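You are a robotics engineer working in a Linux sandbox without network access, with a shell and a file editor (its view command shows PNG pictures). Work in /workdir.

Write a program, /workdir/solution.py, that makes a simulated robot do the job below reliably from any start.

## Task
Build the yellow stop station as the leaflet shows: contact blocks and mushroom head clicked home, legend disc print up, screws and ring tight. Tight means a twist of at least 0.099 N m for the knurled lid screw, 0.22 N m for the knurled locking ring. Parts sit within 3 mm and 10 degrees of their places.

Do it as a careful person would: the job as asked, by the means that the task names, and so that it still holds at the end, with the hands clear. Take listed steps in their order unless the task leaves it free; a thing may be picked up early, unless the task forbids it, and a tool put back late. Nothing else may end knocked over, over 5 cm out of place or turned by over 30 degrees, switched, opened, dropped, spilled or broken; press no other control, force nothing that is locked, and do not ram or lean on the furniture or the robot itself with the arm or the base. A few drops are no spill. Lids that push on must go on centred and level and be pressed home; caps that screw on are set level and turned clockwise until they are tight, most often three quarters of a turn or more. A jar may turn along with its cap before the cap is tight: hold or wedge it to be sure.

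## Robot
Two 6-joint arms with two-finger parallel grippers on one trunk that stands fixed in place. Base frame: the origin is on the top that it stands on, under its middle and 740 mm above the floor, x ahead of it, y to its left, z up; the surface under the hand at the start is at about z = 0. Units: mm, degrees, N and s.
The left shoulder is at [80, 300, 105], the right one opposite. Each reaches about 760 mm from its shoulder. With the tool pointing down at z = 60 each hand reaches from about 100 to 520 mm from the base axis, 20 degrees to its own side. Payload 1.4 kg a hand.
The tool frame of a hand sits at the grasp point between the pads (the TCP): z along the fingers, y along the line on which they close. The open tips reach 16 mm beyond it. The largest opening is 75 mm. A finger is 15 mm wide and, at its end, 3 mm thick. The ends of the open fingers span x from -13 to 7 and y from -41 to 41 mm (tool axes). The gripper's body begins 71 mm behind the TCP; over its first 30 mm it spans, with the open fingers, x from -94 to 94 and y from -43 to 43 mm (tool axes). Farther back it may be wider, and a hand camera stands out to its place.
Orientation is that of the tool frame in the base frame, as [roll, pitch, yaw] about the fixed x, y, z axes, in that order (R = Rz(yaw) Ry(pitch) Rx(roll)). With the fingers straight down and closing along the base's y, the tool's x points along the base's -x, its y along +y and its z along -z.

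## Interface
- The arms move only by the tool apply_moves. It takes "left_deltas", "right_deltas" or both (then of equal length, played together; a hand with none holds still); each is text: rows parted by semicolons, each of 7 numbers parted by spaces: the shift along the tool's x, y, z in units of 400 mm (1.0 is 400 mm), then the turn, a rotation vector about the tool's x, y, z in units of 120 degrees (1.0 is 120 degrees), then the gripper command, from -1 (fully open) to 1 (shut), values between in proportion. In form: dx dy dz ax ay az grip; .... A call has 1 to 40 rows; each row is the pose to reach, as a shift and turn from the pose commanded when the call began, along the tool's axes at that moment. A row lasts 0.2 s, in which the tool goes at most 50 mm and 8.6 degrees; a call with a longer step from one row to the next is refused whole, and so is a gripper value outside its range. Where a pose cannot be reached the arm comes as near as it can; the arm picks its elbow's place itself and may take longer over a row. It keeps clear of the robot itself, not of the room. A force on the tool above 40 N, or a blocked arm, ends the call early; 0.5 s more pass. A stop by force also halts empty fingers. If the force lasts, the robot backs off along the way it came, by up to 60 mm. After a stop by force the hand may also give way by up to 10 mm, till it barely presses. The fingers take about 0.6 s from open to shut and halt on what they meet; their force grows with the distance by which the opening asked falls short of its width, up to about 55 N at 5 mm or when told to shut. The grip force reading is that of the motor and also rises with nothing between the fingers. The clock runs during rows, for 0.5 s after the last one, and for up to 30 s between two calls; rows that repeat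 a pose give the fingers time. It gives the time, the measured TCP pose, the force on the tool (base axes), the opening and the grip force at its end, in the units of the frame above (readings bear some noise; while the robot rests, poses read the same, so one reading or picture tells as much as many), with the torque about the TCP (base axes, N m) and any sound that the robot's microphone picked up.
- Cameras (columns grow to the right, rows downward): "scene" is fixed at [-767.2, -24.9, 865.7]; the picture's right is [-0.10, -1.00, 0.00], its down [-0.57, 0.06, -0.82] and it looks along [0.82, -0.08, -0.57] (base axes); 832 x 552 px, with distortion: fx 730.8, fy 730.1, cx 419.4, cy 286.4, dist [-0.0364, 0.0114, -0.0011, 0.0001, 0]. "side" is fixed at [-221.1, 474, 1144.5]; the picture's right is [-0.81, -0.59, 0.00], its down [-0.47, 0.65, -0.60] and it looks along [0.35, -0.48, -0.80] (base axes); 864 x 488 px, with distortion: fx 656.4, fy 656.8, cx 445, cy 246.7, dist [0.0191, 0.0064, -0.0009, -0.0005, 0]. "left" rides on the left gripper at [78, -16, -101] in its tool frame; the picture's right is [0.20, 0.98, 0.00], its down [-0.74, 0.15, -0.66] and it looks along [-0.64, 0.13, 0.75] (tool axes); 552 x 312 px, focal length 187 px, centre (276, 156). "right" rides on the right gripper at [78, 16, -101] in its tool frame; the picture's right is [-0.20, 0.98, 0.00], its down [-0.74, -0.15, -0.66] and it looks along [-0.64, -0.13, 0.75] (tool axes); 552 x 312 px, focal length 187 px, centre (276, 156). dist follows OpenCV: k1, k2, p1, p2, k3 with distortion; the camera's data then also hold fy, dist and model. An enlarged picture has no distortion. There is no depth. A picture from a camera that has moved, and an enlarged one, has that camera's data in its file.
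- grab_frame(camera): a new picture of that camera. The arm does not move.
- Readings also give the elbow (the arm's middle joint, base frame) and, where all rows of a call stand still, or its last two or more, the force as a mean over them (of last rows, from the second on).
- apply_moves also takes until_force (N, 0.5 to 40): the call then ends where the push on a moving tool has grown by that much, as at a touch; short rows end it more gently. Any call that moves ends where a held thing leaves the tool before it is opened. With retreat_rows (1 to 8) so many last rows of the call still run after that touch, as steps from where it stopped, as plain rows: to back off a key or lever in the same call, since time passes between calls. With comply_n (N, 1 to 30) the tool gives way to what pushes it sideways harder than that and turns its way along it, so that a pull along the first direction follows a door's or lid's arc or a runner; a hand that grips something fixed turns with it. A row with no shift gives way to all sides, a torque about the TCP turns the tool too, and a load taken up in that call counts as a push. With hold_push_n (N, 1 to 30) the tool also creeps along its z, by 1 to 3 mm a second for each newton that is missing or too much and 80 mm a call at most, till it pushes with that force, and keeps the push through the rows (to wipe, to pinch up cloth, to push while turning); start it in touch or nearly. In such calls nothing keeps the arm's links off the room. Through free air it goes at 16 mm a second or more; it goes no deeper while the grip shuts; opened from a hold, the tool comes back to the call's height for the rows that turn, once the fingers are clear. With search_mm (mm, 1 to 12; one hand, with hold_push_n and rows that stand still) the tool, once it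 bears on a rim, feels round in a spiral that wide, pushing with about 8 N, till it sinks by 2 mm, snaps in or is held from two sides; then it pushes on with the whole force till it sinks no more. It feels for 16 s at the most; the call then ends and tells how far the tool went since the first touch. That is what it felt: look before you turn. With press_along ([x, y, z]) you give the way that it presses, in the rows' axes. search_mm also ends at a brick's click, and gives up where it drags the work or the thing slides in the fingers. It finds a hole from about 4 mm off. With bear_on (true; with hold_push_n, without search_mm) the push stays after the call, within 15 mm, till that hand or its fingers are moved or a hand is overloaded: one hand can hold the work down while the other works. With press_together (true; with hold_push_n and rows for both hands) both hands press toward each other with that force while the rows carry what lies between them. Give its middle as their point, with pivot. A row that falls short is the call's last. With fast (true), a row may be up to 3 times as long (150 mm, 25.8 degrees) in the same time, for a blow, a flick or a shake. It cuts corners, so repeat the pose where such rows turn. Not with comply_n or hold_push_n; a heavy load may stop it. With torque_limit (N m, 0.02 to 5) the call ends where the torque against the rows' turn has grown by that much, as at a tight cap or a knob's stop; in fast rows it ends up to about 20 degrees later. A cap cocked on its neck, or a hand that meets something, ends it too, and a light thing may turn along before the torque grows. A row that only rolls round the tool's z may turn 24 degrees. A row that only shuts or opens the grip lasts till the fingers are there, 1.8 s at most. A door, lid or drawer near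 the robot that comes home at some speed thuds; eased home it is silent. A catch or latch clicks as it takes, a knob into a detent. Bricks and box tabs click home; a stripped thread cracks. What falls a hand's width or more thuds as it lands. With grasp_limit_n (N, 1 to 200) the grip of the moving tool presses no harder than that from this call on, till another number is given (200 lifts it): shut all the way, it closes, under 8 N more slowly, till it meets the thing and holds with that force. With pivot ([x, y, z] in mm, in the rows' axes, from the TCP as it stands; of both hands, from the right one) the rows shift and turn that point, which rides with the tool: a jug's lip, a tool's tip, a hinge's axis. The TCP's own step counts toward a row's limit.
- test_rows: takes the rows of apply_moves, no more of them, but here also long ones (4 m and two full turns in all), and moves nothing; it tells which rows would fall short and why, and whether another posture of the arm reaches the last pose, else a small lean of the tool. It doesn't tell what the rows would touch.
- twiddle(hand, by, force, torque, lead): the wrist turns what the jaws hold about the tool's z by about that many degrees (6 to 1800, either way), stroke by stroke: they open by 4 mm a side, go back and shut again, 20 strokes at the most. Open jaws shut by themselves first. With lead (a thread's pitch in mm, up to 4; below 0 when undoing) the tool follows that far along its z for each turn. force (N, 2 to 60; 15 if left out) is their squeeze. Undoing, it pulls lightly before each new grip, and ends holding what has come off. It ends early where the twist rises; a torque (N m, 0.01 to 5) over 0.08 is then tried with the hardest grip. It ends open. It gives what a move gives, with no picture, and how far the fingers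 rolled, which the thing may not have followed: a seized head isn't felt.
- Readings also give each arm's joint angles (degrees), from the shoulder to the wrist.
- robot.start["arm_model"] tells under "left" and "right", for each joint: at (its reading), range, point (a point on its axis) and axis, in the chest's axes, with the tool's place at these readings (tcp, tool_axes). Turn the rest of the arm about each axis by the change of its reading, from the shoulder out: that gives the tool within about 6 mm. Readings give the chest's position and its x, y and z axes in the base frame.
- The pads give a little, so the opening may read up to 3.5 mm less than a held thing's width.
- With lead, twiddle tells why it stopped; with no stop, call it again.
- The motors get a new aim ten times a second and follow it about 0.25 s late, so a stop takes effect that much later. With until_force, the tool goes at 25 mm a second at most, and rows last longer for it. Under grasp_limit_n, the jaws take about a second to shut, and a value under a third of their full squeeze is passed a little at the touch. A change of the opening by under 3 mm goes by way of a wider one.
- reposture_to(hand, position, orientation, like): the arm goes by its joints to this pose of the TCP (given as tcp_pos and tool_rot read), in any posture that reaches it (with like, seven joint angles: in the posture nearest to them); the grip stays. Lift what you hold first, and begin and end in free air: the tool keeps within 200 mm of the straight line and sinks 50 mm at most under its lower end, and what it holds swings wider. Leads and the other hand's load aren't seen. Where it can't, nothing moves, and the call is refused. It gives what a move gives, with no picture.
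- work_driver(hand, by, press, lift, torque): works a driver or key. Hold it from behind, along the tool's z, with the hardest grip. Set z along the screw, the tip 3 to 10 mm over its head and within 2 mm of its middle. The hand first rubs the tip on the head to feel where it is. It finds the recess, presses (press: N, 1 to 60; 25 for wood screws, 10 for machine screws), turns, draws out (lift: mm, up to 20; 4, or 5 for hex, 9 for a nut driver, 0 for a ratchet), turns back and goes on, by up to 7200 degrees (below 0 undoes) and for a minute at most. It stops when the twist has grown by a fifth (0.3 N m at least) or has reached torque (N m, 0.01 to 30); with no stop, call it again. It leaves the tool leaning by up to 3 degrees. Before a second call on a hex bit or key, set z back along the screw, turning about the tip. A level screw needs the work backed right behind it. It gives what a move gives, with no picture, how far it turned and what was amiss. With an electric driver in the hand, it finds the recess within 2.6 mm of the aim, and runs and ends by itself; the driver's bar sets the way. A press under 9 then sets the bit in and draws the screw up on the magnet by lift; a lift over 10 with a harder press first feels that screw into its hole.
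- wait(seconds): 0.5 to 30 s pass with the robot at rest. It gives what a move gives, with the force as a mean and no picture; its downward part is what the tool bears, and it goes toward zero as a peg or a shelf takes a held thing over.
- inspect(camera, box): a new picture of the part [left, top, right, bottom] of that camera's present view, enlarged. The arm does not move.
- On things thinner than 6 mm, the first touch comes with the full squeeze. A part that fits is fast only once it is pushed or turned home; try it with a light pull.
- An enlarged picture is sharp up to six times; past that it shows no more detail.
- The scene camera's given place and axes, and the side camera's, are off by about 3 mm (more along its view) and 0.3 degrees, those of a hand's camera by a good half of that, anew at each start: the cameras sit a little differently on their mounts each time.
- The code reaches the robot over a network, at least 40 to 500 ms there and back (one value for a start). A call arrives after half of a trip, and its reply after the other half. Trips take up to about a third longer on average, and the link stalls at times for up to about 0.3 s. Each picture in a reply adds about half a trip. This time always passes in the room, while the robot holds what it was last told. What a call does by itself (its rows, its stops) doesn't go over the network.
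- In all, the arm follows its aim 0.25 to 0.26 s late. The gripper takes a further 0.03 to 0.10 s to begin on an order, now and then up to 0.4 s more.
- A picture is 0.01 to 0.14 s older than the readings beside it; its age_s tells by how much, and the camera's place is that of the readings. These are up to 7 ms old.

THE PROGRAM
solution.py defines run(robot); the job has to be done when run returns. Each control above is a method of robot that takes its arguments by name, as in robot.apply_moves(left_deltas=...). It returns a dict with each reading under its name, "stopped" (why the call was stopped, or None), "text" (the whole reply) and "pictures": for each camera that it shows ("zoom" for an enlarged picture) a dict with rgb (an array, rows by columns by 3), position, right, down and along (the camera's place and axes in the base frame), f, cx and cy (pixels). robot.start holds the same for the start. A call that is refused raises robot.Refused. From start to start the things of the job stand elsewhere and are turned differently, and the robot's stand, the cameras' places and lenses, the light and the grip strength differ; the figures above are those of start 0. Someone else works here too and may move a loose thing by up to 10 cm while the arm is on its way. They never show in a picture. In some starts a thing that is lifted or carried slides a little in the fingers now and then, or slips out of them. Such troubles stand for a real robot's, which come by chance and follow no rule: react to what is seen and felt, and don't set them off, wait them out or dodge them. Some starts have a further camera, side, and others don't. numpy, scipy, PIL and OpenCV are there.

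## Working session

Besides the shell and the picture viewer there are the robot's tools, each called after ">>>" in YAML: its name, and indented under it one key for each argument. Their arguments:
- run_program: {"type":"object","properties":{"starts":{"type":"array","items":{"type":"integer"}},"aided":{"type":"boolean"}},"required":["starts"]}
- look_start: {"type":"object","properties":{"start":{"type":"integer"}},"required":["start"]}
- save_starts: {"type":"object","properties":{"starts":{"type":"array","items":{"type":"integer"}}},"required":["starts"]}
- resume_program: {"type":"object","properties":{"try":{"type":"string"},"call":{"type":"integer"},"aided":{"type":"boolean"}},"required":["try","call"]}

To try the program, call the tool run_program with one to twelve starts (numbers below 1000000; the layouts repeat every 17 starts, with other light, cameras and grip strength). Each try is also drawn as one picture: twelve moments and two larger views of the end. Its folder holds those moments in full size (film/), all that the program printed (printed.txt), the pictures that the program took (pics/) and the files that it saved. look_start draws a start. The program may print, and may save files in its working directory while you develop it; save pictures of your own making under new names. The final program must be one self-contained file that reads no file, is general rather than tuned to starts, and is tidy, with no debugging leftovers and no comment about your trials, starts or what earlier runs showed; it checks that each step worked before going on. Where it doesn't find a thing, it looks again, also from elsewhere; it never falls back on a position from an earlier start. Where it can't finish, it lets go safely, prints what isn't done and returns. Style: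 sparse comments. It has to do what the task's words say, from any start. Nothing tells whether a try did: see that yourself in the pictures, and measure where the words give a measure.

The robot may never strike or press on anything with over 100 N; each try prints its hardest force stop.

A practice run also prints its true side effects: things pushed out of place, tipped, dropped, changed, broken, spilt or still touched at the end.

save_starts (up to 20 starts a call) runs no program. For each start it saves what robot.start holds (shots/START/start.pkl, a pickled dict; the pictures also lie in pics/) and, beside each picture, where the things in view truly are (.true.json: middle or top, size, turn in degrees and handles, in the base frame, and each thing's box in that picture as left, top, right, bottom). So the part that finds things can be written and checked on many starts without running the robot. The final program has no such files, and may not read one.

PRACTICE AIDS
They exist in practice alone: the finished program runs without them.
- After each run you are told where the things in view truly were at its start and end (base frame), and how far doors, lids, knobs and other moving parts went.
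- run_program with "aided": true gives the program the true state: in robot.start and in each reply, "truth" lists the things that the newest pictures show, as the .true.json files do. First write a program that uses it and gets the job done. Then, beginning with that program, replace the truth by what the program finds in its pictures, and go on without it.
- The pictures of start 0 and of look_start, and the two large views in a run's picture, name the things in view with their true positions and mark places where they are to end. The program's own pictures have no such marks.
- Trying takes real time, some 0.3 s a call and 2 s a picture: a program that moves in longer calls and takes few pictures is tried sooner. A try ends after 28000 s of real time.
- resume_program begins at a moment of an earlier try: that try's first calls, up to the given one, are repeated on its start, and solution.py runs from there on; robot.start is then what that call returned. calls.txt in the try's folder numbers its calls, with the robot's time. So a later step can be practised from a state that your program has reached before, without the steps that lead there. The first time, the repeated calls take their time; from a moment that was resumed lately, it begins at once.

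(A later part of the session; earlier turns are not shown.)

```bash
cd /workdir && ls && wc -l src/*.py && grep -E 'SURVEY|cpu' runs/022_start3/log.txt
```

```text
build.py
dev
mont.py
pics
runs
shots
show.py
solution.py
src
start0
  106 src/a_geometry.py
  144 src/b_shapes.py
  166 src/c_vision.py
  139 src/d_world.py
  179 src/e_arm.py
   87 src/f_kinds.py
  187 src/g_planning.py
  170 src/h_search.py
  124 src/i_survey.py
  135 src/j_job.py
   60 src/z_debug.py
 1497 total
SURVEY 3 [0. 2. 0.] t=95 n=127 base 0/0 lid 1/0 lege 0/0 mush 0/0 red  2/0 red  1/0 gree 2/0 scre 1/0 scre 1/0 grom 1/0 grom 1/1 ring 2/0 hold 4/0 leaf 8/0
cpu 37.947070229
```

```bash
cd /workdir && cat src/a_geometry.py src/b_shapes.py
```

```text
"""Assembles the stop station: contact blocks, grommets, lid, screws, legend disc, ring and mushroom head.

Parts are located by fitting their outlines to pictures. Every fit also refines one Kalman filter that holds the
parts' poses together with the errors of the arms and cameras. Units are mm, degrees and N.
"""
import collections
import functools
import itertools

import cv2
import numpy as np
from scipy.spatial import ConvexHull
from scipy.spatial.transform import Rotation

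# ---------------------------------------------------------------------------------------------- geometry

inv, norm = np.linalg.inv, np.linalg.norm


def turn(axis, degrees):
    a, i = np.radians(degrees), "xyz".index(axis)
    j, k = (i + 1) % 3, (i + 2) % 3
    M = np.zeros(np.shape(a) + (4, 4))
    M[..., i, i] = M[..., 3, 3] = 1
    M[..., j, j] = M[..., k, k] = np.cos(a)
    M[..., k, j], M[..., j, k] = np.sin(a), -np.sin(a)
    return M


def shift(x=0.0, y=0.0, z=0.0):
    M = np.tile(np.eye(4), np.broadcast(x, y, z).shape + (1, 1))
    M[..., 0, 3], M[..., 1, 3], M[..., 2, 3] = x, y, z
    return M


def frame(axes, origin):
    return np.r_[np.c_[axes, origin], [[0, 0, 0, 1]]]


def twist(x):
    return frame(Rotation.from_rotvec(x[3:], degrees=True).as_matrix(), x[:3])


def untwist(M):
    return np.r_[M[:3, 3], Rotation.from_matrix(M[:3, :3]).as_rotvec(degrees=True)]


def adjoint(M):
    A = np.kron(np.eye(2), M[:3, :3])
    A[:3, 3:] = np.radians(np.cross(M[:3, 3], M[:3, :3].T).T)
    return A


def move(M, points):
    return np.asarray(points) @ np.swapaxes(M[..., :3, :3], -1, -2) + M[..., None, :3, 3]


def blend(a, b, share):
    return a @ twist(share * untwist(inv(a) @ b))


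def spread(pose, across, up, tilt, yaw):
    """Covariance, in a pose's own axes, of errors that are given about the vertical."""
    R = np.kron(np.eye(2), pose[:3, :3])
    return R.T @ np.diag(np.square([across, across, up, tilt, tilt, yaw])) @ R


SHOULDER = {"left": np.array([60.0, 300, 105]), "right": np.array([60.0, -300, 105])}
LOWEST, HIGHEST = np.array([-148.0, -88, 2, -88, 2, -118]), np.array([148.0, 118, 175, 88, 178, 118])
JOINT_AXES = np.array([[0, 0, 1], [0, 1, 0], [0, 1, 0], [0, 1, 0], [0, 0, -1], [1, 0, 0]])
FLANGE = turn("y", 90) @ shift(44, 0, 166.2)


def links(side, q):
    """The frames of the six joints and of the tool."""
    q = np.moveaxis(q, -1, 0)
    steps = [shift(*SHOULDER[side]) @ turn("z", q[0]), shift(20) @ turn("y", q[1]),
             shift(z=264) @ turn("y", q[2] - 90), shift(245, 0, 60) @ turn("y", q[3]),
             shift(74) @ turn("z", 90 - q[4]), turn("x", q[5]), FLANGE]
    return np.stack(list(itertools.accumulate(steps, np.matmul)), -3)


def forward(side, q):
    return links(side, q)[..., 6, :, :]


def inverse(side, pose):
    """Joint angles for tool poses; nan where they are out of reach."""
    wrist = pose @ inv(FLANGE)
    x, y, z = np.moveaxis(wrist[..., :3, 3] - SHOULDER[side], -1, 0)
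    swing = np.degrees(np.arctan2(y, x))
    L = turn("z", -swing) @ wrist
    aside = np.degrees(np.arcsin(np.clip(L[..., 1, 0], -1, 1)))
    pitch = (np.degrees(np.arctan2(-L[..., 2, 0], L[..., 0, 0])) + 90) % 360 - 90
    roll = np.degrees(np.arctan2(-L[..., 1, 2], L[..., 1, 1]))
    out, up = np.hypot(x, y) - 20 - 74 * np.cos(np.radians(pitch)), z + 74 * np.sin(np.radians(pitch))
    span, fore = np.hypot(out, up), np.hypot(245, 60)
    with np.errstate(invalid="ignore"):
        shoulder = np.degrees(np.arctan2(out, up) - np.arccos((span**2 + 264**2 - fore**2) / (2 * span * 264)))
        elbow = 180 - np.degrees(np.arccos((264**2 + fore**2 - span**2) / (2 * 264 * fore)) - np.arctan2(60, 245))
    return np.stack([swing, shoulder, elbow, pitch + 90 - shoulder - elbow, 90 - aside, roll], -1)


def jacobian(side, q, pose):
    """How a frame carried by the tool shifts and turns, in its own axes, per degree of each joint."""
    return np.stack([adjoint(inv(pose) @ F)[:, 3:] @ a for F, a in zip(links(side, q), JOINT_AXES)], 1)
# ---------------------------------------------------------------------------------------------- shapes

COLOURS = dict(table=(120, 138, 155), black=(20, 20, 20), white=(165, 160, 150), steel=(125, 121, 118),
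               red=(160, 28, 28), green=(20, 95, 50), yellow=(200, 135, 2), brass=(130, 90, 15), rubber=(66, 66, 67),
               lemon=(170, 150, 10), finger=(45, 45, 45), grey=(95, 95, 98), hole=(25, 18, 8), shade=(70, 68, 64),
               unknown=(0, 0, 0))
MATERIAL = {name: i for i, name in enumerate(COLOURS)}


class Solid:
    """The convex hull of some points. weight and crease tell how far its outline and its folds can be trusted."""

    def __init__(self, points, material, weight=1.0, crease=0.0):
        self.points = np.array(points, float).reshape(-1, 3)
        self.material, self.weight, self.crease = material, weight, crease
        hull = ConvexHull(self.points)
        planes, face = np.unique(hull.equations.round(5) + 0.0, axis=0, return_inverse=True)
        self.normals, self.offsets, face = planes[:, :3], -planes[:, 3], face.ravel()
        edges = np.concatenate([np.c_[hull.simplices[:, k - 1], hull.simplices[:, k - 2], face,
                                      face[hull.neighbors[:, k]]] for k in range(3)])
        self.edges = edges[edges[:, 2] < edges[:, 3]]

    def moved(self, pose, weight=1.0):
        return Solid(move(pose, self.points), self.material, self.weight * weight, self.crease)


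def outline_at(z, x0, x1, y0, y1, cut=0.0):
    corners = itertools.product(((x0, 1), (x1, -1)), ((y0, 1), (y1, -1)))
    return [p for (x, i), (y, j) in corners for p in ((x + i * cut, y, z), (x, y + j * cut, z))]


def box(x0, x1, y0, y1, z0, z1, material, cut=0.0, **trust):
    return Solid([outline_at(z, x0, x1, y0, y1, cut) for z in (z0, z1)], material, **trust)


def lathe(profile, material, at=np.eye(4), sides=24, **trust):
    a, grow = np.arange(sides) * 2 * np.pi / sides, 1 + (np.pi / sides)**2 / 3
    rings = [np.c_[grow * r * np.cos(a), grow * r * np.sin(a), np.full(sides, z)] for r, z in profile]
    return Solid(move(at, rings), material, **trust)


def cylinder(radius, z0, z1, material, at=np.eye(4), sides=24, **trust):
    return lathe([(radius, z0), (radius, z1)], material, at, sides, **trust)


class Model:
    def __init__(self, solids):
        self.solids = solids
        first = np.cumsum([(0, 0)] + [(len(s.points), len(s.normals)) for s in solids], 0)
        self.points, self.firsts = np.concatenate([s.points for s in solids]), first[1:-1, 0]
        self.normals = np.concatenate([s.normals for s in solids])
        self.offsets = np.concatenate([s.offsets for s in solids])
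        self.edges = np.concatenate([s.edges + k.repeat(2) for s, k in zip(solids, first)])
        self.owner = np.repeat(np.arange(len(solids)), [len(s.edges) for s in solids])
        self.centres = np.array([s.points.mean(0) for s in solids])
        self.radii = np.array([norm(s.points - c, axis=1).max() for s, c in zip(solids, self.centres)])
        self.material = np.array([MATERIAL[s.material] for s in solids])
        self.weight, self.crease = np.array([(s.weight, s.crease) for s in solids]).T
        self.sharp = np.repeat(self.weight > 0, [len(s.points) for s in solids])
        self.middle = (self.points[self.sharp].min(0) + self.points[self.sharp].max(0)) / 2

    def cast(self, pose, rays):
        """Depth, solid and face normal that each camera ray meets first."""
        eye, ways = inv(pose)[:3, 3], rays @ pose[:3, :3]
        depth, solid, normal = np.full(len(rays), np.inf), np.full(len(rays), -1), np.zeros((len(rays), 3))
        centres = self.centres - eye
        near = (centres**2).sum(1) - (ways @ centres.T)**2 / (ways**2).sum(1)[:, None] < self.radii**2
        for i in np.flatnonzero(near.any(0)):
            s, k = self.solids[i], np.flatnonzero(near[:, i])
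            slope = ways[k] @ s.normals.T
            t = (s.offsets - s.normals @ eye) / np.where(slope == 0, 1e-12, slope)
            entries = np.where(slope < 0, t, -np.inf)
            entry = entries.max(1)
            hit = (entry > 0) & (entry < np.where(slope >= 0, t, np.inf).min(1)) & (entry < depth[k] - 1e-4)
            depth[k[hit]], solid[k[hit]], normal[k[hit]] = entry[hit], i, s.normals[entries.argmax(1)[hit]]
        return depth, solid, normal


def base_solids():
    solids = [box(-70, 70, -60, 60, 0, 10, "steel", 6, weight=0), box(-36, 36, -35, 35, 10, 13.2, "black", weight=0)]
    ribs = [((-26.3, 26.3, 17.2, 20.25), (-27.2, 27.2, 18.5, 21.15)),
            ((23.15, 26.3, -20.25, 20.25), (24.45, 27.2, -21.15, 21.15)),
            ((6.15, 10.85, -19.2, 19.2), (7.45, 9.55, -18.2, 18.2))]
    for foot, top in ribs:
        solids += [box(*foot, 13.2, 18.8, "shade", weight=0.3),
                   Solid([outline_at(18.8, *foot), outline_at(20, *top)], "white")]
    solids += [box(-37, 37, 33.2, 36, 10, 42, "black"), box(34.2, 37, -8.3, 8.3, 10, 24, "black")]
    for s in (1, -1):
        solids += [box(34.2, 37, s * 8.3, s * 33.2, 10, 42, "black"),
                   lathe([(5.25, 13), (5.25, 46.3), (4.2, 47.3)], "black", shift(28, s * 27), 12)]
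    return solids + [s.moved(turn("z", 180)) for s in solids[2:]]


def block_solids(colour):
    body = [outline_at(z, -5.82 + b, 5.82 - b, -16.82 + b, 16.82 - b) for z, b in ((0, 0), (38.7, 0), (39.8, 1.1))]
    return [Solid(body, colour), box(-2.6, 2.6, -4, 4, 39.8, 43.2, "white")] + [
        cylinder(2.9, 39.8, 40.2, "steel", shift(y=y), 12) for y in (11.5, -11.5)]


def grommet_solids():
    boss = shift(z=9.6) @ turn("y", 90)
    half = [box(1.9, 4.9, -10.5, 10.5, 0, 18.8, "rubber", crease=0.4),
            lathe([(6, 4.9), (6, 6.75), (5.2, 7.55)], "rubber", boss, 16), cylinder(2.8, 6.5, 7.56, "black", boss, 12)]
    return [box(-1.9, 1.9, -7.7, 7.7, 1.9, 18.8, "rubber", crease=0.4)] + half + [s.moved(turn("z", 180)) for s in half]


def lid_solids():
    return [box(-37, 37, -35.95, 35.95, 0, 33.95, "yellow", 1.85),
            lathe([(10.3, 33.95), (10.3, 47.3), (9.3, 48.3)], "black"),
            lathe([(5, 48.3), (5, 58.5), (4, 59.5)], "white", sides=16)] + [
        cylinder(2.1, 33, 33.96, "hole", shift(s * 28, s * 27), 12, weight=1.2) for s in (1, -1)]


def screw_solids():
    return [cylinder(7.7, 0, 13.65, "brass"), cylinder(1.7, -33.55, 0, "brass", sides=12)]


def disc_solids():
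    return [cylinder(28.3, 0, 2, "lemon", sides=40), cylinder(11.1, 1, 2.01, "unknown", sides=32, weight=0.5)]


def ring_solids():
    return [cylinder(15.65, 0, 9.9, "table", sides=32, crease=0.3), cylinder(15.65, 9.9, 9.95, "steel", sides=32),
            cylinder(11.6, 9, 9.96, "table", sides=32, weight=0.25)]


def head_solids():
    return [lathe([(18.7, 10.2), (19.1, 11.2), (19.1, 17.7), (15, 21.5)], "red", sides=32),
            cylinder(11.2, 0, 10.2, "red")]


def holder_solids():
    return [box(-80, 80, -20, 20, 0, 18, "grey", 4, crease=0.5)] + [
        cylinder(2.6, 17, 18.01, "black", shift(x), 12) for x in (-65, -25)]


@functools.lru_cache(8)
def finger_model(gap):
    sections = [[(6, 0, 12.3), (6.1, 2.75, 12.3), (-6.1, 1.5, 12.3), (-6.1, 0, 12.3)],
                [(6, 0.65, -13.6), (5.95, 7.4, -13.6), (-28, 3.6, -13.6), (-28, 0.6, -13.6)],
                [(6, 3.7, -55), (6.5, 24.2, -55), (-73, 11, -55), (-73, 5, -55)]]
    sections = np.array(sections) + [0, gap / 2, 0]
    fingers = [Solid(sections[k:k + 2] * [1, s, 1], "finger") for k in (0, 1) for s in (1, -1)]
    return Model(fingers + [box(-94, 10, -62, 62, -95, -55, "finger", weight=0)])
```

```bash
cd /workdir && cat src/c_vision.py src/d_world.py
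```

```text
# ---------------------------------------------------------------------------------------------- outline fitting


def features(rgb):
    """Log brightness and two colour opponents, which shadows leave nearly unchanged."""
    r, g, b = np.moveaxis(np.asarray(rgb, np.float32), -1, 0)
    total = r + g + b + 60
    return np.stack([np.log(0.3 * r + 0.59 * g + 0.11 * b + 15), 4 * (r - g) / total, 2 * (r + g - 2 * b) / total], -1)


def expected_contrasts():
    f = features(list(COLOURS.values()))
    steps = f[:, None] - f[None]
    steps[..., 0] = np.sign(steps[..., 0]) * np.maximum(abs(steps[..., 0]) - 0.3, 0)
    return steps


CONTRAST = expected_contrasts()


def picture_pose(picture):
    axes = Rotation.from_matrix(np.c_[picture["right"], picture["down"], picture["along"]]).as_matrix()
    return frame(axes, picture["position"])


class View:
    def __init__(self, picture):
        self.rgb, self.focal = picture["rgb"], picture["f"]
        self.centre, self.size = np.array([picture["cx"], picture["cy"]]) - 0.5, np.array(self.rgb.shape[1::-1])
        self.features = cv2.GaussianBlur(features(self.rgb), (0, 0), 0.7)

    def project(self, points):
        return points[..., :2] / np.maximum(points[..., 2:], 1) * self.focal + self.centre

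    def rays(self, pixels):
        return np.c_[(np.asarray(pixels) - self.centre) / self.focal, np.ones(len(pixels))]

    def sample(self, pixels):
        u, v = np.moveaxis(pixels.astype(np.float32), -1, 0)
        return cv2.remap(self.features, u, v, cv2.INTER_LINEAR, borderMode=cv2.BORDER_REPLICATE)

    def sample_at(self, points, image, outside):
        """An image's values where a table of points appears."""
        u, v = np.moveaxis(np.clip(self.project(points), -9, 9999).astype(np.float32), -1, 0)
        return cv2.remap(image, u, v, cv2.INTER_LINEAR, borderValue=(outside,) * 4)


class Outline:
    """Points on the edges of a model that a view should show, each with the contrast to expect there."""

    def __init__(self, view, model, pose, others, spacing):
        self.view, edges, owner = view, model.edges, model.owner
        facing = model.normals @ inv(pose)[:3, 3] > model.offsets
        a, b = facing[edges[:, 2]], facing[edges[:, 3]]
        sharp = (model.normals[edges[:, 2]] * model.normals[edges[:, 3]]).sum(1) < 0.6
        corners = move(pose, model.points)
        e = np.flatnonzero(((a != b) | (a & b & sharp & (model.crease[owner] > 0))) & (model.weight[owner] > 0)
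                           & (corners[edges[:, :2], 2].min(1) > 20))
        along = view.project(corners[edges[e, 1]]) - view.project(corners[edges[e, 0]])
        length = np.minimum(norm(along, axis=1), 2000) + 1e-9
        marks = np.arange(spacing / 2, length.sum(), spacing)
        k = np.searchsorted(np.cumsum(length), marks)
        rest, e = ((np.cumsum(length)[k] - marks) / length[k])[:, None], e[k]
        points, solid = model.points[edges[e, 0]] * rest + model.points[edges[e, 1]] * (1 - rest), owner[e]
        pixels, normals = view.project(move(pose, points)), along[k, ::-1] * [1, -1] / norm(along[k], axis=1)[:, None]
        normals *= np.sign(((pixels - view.project(move(pose, model.centres))[solid]) * normals).sum(1))[:, None]

        rays = view.rays(np.r_[pixels - 1.2 * normals, pixels + 1.2 * normals])
        depth, hit, face = model.cast(pose, rays)
        material = np.where(hit < 0, MATERIAL["table"], model.material[hit])
        for other, other_pose in others:
            other_depth, other_hit, _ = other.cast(other_pose, rays)
            nearer = other_depth < depth
            depth[nearer], hit[nearer], material[nearer] = other_depth[nearer], -1, other.material[other_hit[nearer]]
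        (inner, outer), depth, face = material.reshape(2, -1), np.minimum(depth, 1e6).reshape(2, -1), np.split(face, 2)
        shown = (hit[:len(e)] == solid) & (depth[1] > move(pose, points)[:, 2] - 2.5)
        shown &= ((pixels > 3) & (pixels < view.size - 4)).all(1)
        folded = ((face[0] * face[1]).sum(1) < 0.6) | (abs(depth[0] - depth[1]) > 2.5)
        free = (inner == outer) | (inner == MATERIAL["unknown"]) | (outer == MATERIAL["unknown"])
        contrast = CONTRAST[outer, inner]
        size = norm(contrast, axis=1)
        weight = model.weight[solid] * np.where(inner == outer, model.crease[solid] * folded,
                                                np.where(free, 0.6, np.minimum(size / 0.4, 1)))
        k = shown & (weight > 0.05)
        self.points, self.normals, self.weight, self.free = points[k], normals[k], weight[k], free[k]
        self.contrast = contrast[k] / (size[k, None] + 1e-9)
        self.level = np.where(self.free, 0.03, np.clip(0.05 * size[k], 0.022, 0.07))

    def pixels(self, pose):
        return self.view.project(move(pose, self.points))

    def response(self, gradient):
        signed = np.maximum((gradient * self.contrast[:, None]).sum(2), 0)
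        return np.where(self.free[:, None], norm(gradient, axis=2), signed) / self.level[:, None]

    def best_slide(self, pose, reach):
        """The pose slid across the picture, by up to reach pixels, to where the edges match best."""
        step = max(2.0, reach / 18)
        grid = np.arange(-np.ceil(reach / step), np.ceil(reach / step) + 1) * step
        slides = np.stack(np.meshgrid(grid, grid), -1).reshape(-1, 2)
        at, out = self.pixels(pose)[:, None] + slides, 0.75 * step * self.normals[:, None]
        r = self.response((self.view.sample(at + out) - self.view.sample(at - out)) / 3)
        score = self.weight @ (r * r / (1 + r * r)) * (1 - 0.15 * (slides**2).sum(1) / reach**2)
        return shift(*slides[score.argmax()] * move(pose, self.points)[:, 2].mean() / self.view.focal) @ pose

    def find_edges(self, pose, reach):
        pixels, steps = self.pixels(pose), np.arange(-reach - 1.0, reach + 2)
        profile = self.view.sample(pixels[:, None] + steps[:, None] * self.normals[:, None])
        r = self.response((profile[:, 2:] - profile[:, :-2]) / 2)
        a, b, c = r[:, :-2], r[:, 1:-1], r[:, 2:]
        peaks = np.where((b > a) & (b >= c) & (b > 0.4), b, 0)
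        k = np.argsort(-peaks, 1)[:, :4]
        a, b, c, height = (np.take_along_axis(x, k, 1) for x in (a, b, c, peaks))
        fine = np.clip((a - c) / (2 * np.minimum(a - 2 * b + c, -1e-6)), -0.5, 0.5)
        self.found = (pixels * self.normals).sum(1)[:, None] + steps[2:-2][k] + fine
        self.strength = height**2 / (1 + height**2) * np.sqrt(height / (height[:, :1] + 1e-9))

    def misses(self, pose):
        return self.found - (self.pixels(pose) * self.normals).sum(1)[:, None]

    def pull(self, pose, sigma):
        """Information matrix and vector of the found edges, for a twist of the model in its own axes."""
        miss, X = self.misses(pose), move(pose, self.points)
        share = self.strength * np.exp(-0.5 * (miss / sigma)**2)
        total = share.sum(1)
        weight = self.weight * total / (total + 0.15) / (4 * sigma**2)
        slide = np.c_[self.normals, -(self.normals * X[:, :2]).sum(1) / X[:, 2]] * (self.view.focal / X[:, 2:])
        J = np.c_[slide @ pose[:3, :3], np.radians(np.cross(self.points, slide @ pose[:3, :3]))]
        return J.T @ (J * weight[:, None]), J.T @ (weight * (share * miss).sum(1) / (total + 1e-12))

    def support(self, pose):
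        matched = (self.strength * np.exp(-0.5 * (self.misses(pose) / 1.5)**4)).max(1)
        return float(matched @ self.weight / self.weight.sum())


class Fit:
    """A model's pose in a view, from a guess and its covariance. support is the share of its outline found."""

    def __init__(self, view, model, guess, covariance, others=(), start=None):
        self.guess, self.pose = guess, guess if start is None else start
        self.support = self.length = self.surprise = 0.0
        self.covariance, precision = covariance, inv(covariance)
        middle = guess @ shift(*model.middle)
        ray, scale = middle[:3, 3] @ guess[:3, :3], view.focal / max(middle[2, 3], 20)
        bias = np.diag(np.square([0.1, 0.1, 0.1, 0.3, 0.3, 0.3]))
        bias[:3, :3] += np.outer(ray, ray) * 0.004**2
        across = np.eye(2, 3) @ (np.eye(3) - np.outer(middle[:3, 3], [0, 0, 1]) / middle[2, 3]) @ guess[:3, :3]
        across = across @ adjoint(shift(*-model.middle))[:3]
        reach = 3 * scale * np.sqrt(np.linalg.eigvalsh(across @ covariance @ across.T)[-1])
        for sigma in ([None] if reach > 5 and start is None else []) + [4, 2.5, 1.5, 0.8]:
            self.outline = Outline(view, model, self.pose, others, 4.0 if sigma else 6.0)
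            if len(self.outline.points) < 8:
                return
            if sigma is None:
                self.pose = self.outline.best_slide(self.pose, reach)
                continue
            self.outline.find_edges(self.pose, int(2.5 * sigma + 2))
            for _ in range(4):
                H, g = self.outline.pull(self.pose, sigma)
                temper = inv(np.eye(6) + H @ bias)
                self.covariance = inv(temper @ H + precision)
                back = untwist(inv(self.pose) @ guess)
                self.pose = self.pose @ twist(self.covariance @ (temper @ g + precision @ back))
        self.support, self.length = self.outline.support(self.pose), 4 * self.outline.weight.sum() / scale
        error = untwist(inv(guess) @ self.pose)
        self.surprise = np.sqrt(error @ precision @ error)
# ---------------------------------------------------------------------------------------------- the estimate


class Trouble(Exception):
    """A step did not go as planned and may be tried again."""


class Belief:
    """One Gaussian over all unknown offsets and twists."""

    def __init__(self):
        self.mean, self.covariance = np.zeros(0), np.zeros((0, 0))

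    def add(self, sigmas):
        index = len(self.mean) + np.arange(len(sigmas))
        self.mean, self.covariance = np.pad(self.mean, (0, len(sigmas))), np.pad(self.covariance, (0, len(sigmas)))
        self.covariance[index, index] = np.square(sigmas)
        return index

    def fade(self, index, keep, covariance):
        self.mean[index] *= keep
        self.covariance[index] *= keep
        self.covariance[:, index] *= keep
        self.covariance[np.ix_(index, index)] += (1 - keep**2) * covariance

    def matrix(self, terms):
        J = np.zeros((6, len(self.mean)))
        for index, block in terms:
            J[:, index] += block
        return J

    def predict(self, terms):
        J = self.matrix(terms)
        return J @ self.covariance @ J.T + 1e-4 * np.eye(6)

    def update(self, terms, fit):
        before = self.predict(terms)
        gain = self.covariance @ self.matrix(terms).T @ inv(before)
        self.mean += gain @ untwist(inv(fit.guess) @ fit.pose)
        self.covariance -= gain @ (before - fit.covariance) @ gain.T
        self.covariance = (self.covariance + self.covariance.T) / 2


class Thing:
    def __init__(self, belief, kind):
        self.belief, self.kind, self.model, self.bodies = belief, kind, kind.model, kind.bodies
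        self.index, self.anchor, self.hand = belief.add(np.zeros(6)), None, None

    def put(self, pose, covariance, hand=None):
        self.anchor, self.hand = pose, hand
        self.belief.fade(self.index, 0, covariance)

    def loosen(self, covariance):
        self.belief.covariance[np.ix_(self.index, self.index)] += covariance

    @property
    def leeway(self):
        """How it may have shifted unseen."""
        return np.diag(np.square([3, 3, 3, 8, 8, 8])) if self.hand else spread(self.pose, 4, 0.1, 0.1, 6)

    @property
    def local(self):
        """The pose in the hand that holds it, else in the base frame."""
        self.anchor = self.anchor @ twist(self.belief.mean[self.index])
        self.belief.mean[self.index] = 0
        return self.anchor

    @property
    def pose(self):
        return self.hand.pose @ self.local if self.hand else self.local

    @property
    def middle(self):
        return move(self.pose, [self.model.middle])[0]


class Camera:
    """A fixed camera. Its true pose is the given one times a small unknown twist."""

    def __init__(self, world, name, sigmas=(3, 3, 8, 0.3, 0.3, 0.3)):
        self.world, self.belief, self.name = world, world.belief, name
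        picture = world.robot.start["pictures"][name]
        self.given, self.whole, self.mount = picture_pose(picture), View(picture), self.belief.add(sigmas)
        self.tone = None

    @property
    def eye(self):
        return self.given @ twist(self.belief.mean[self.mount])

    def terms(self, pose, hand=None):
        """How the unknowns act on where a thing at this pose appears."""
        return [(self.mount, -adjoint(inv(pose) @ self.eye))]

    def shoot(self, low=0, high=1e4):
        """A picture enlarged on a box of pixels."""
        size = self.whole.size
        span = size * np.clip(((high - low) / size).max(), 1 / 6, 1)
        corner = np.clip((low + high - span) / 2, 0, size - span)
        reply = self.world.robot.inspect(camera=self.name, box=[int(round(v)) for v in (*corner, *(corner + span))])
        self.given = picture_pose(reply["pictures"]["zoom"])
        return View(reply["pictures"]["zoom"])

    def shoot_at(self, points, border):
        X = move(inv(self.eye), points)
        pixels, border = self.whole.project(X), border * self.whole.focal / max(X[:, 2].mean(), 50) + 4
        return self.shoot(np.maximum(pixels.min(0) - border, 0), np.minimum(pixels.max(0) + border, self.whole.size))

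    def doubt(self, thing):
        """By how many mm a thing may appear beside where it is expected."""
        spread = self.belief.predict(self.terms(thing.pose, thing.hand) + [(thing.index, np.eye(6))])[:3, :3]
        ray = inv(thing.pose)[:3] @ self.eye[:, 3]
        return np.sqrt(np.trace(spread) - ray @ spread @ ray / (ray @ ray))

    def around(self, *things):
        """Models and poses in the view of all but these things."""
        others = [(t.model, t.pose) for t in self.world.known() if t not in things]
        others += [(finger_model(arm.gap), arm.pose) for arm in self.world.arms]
        return [(model, inv(self.eye) @ pose) for model, pose in others]

    def measure(self, view, thing, least=0.55, start=None):
        """Fits the thing in the view, allowing that it has shifted, and updates the belief if it is there."""
        terms = self.terms(thing.pose, thing.hand) + [(thing.index, np.eye(6))]
        guess, doubt, others = inv(self.eye) @ thing.pose, self.belief.predict(terms), self.around(thing)
        start = None if start is None else inv(self.eye) @ start
        fit, shifted = Fit(view, thing.model, guess, doubt, others, start=start), np.zeros((6, 6))
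        if fit.support < 0.8 or fit.surprise > 4:
            loose = Fit(view, thing.model, guess, doubt + thing.leeway, others, start=start)
            if loose.support > fit.support + (0.1 if fit.surprise < 4 else -0.02):
                fit, shifted = loose, thing.leeway
        good = fit.support > least and fit.surprise < 6
        debug_fit(self, view, thing, fit, good, shifted.any())  #dbg
        if good:
            thing.loosen(shifted)
            self.belief.update(terms, fit)
        return good

    def look(self, *things, border=8.0, least=0.55):
        view = self.shoot_at(np.concatenate([move(t.pose, t.model.points[t.model.sharp]) for t in things]), border)
        return all([self.measure(view, thing, least) for thing in things])
```

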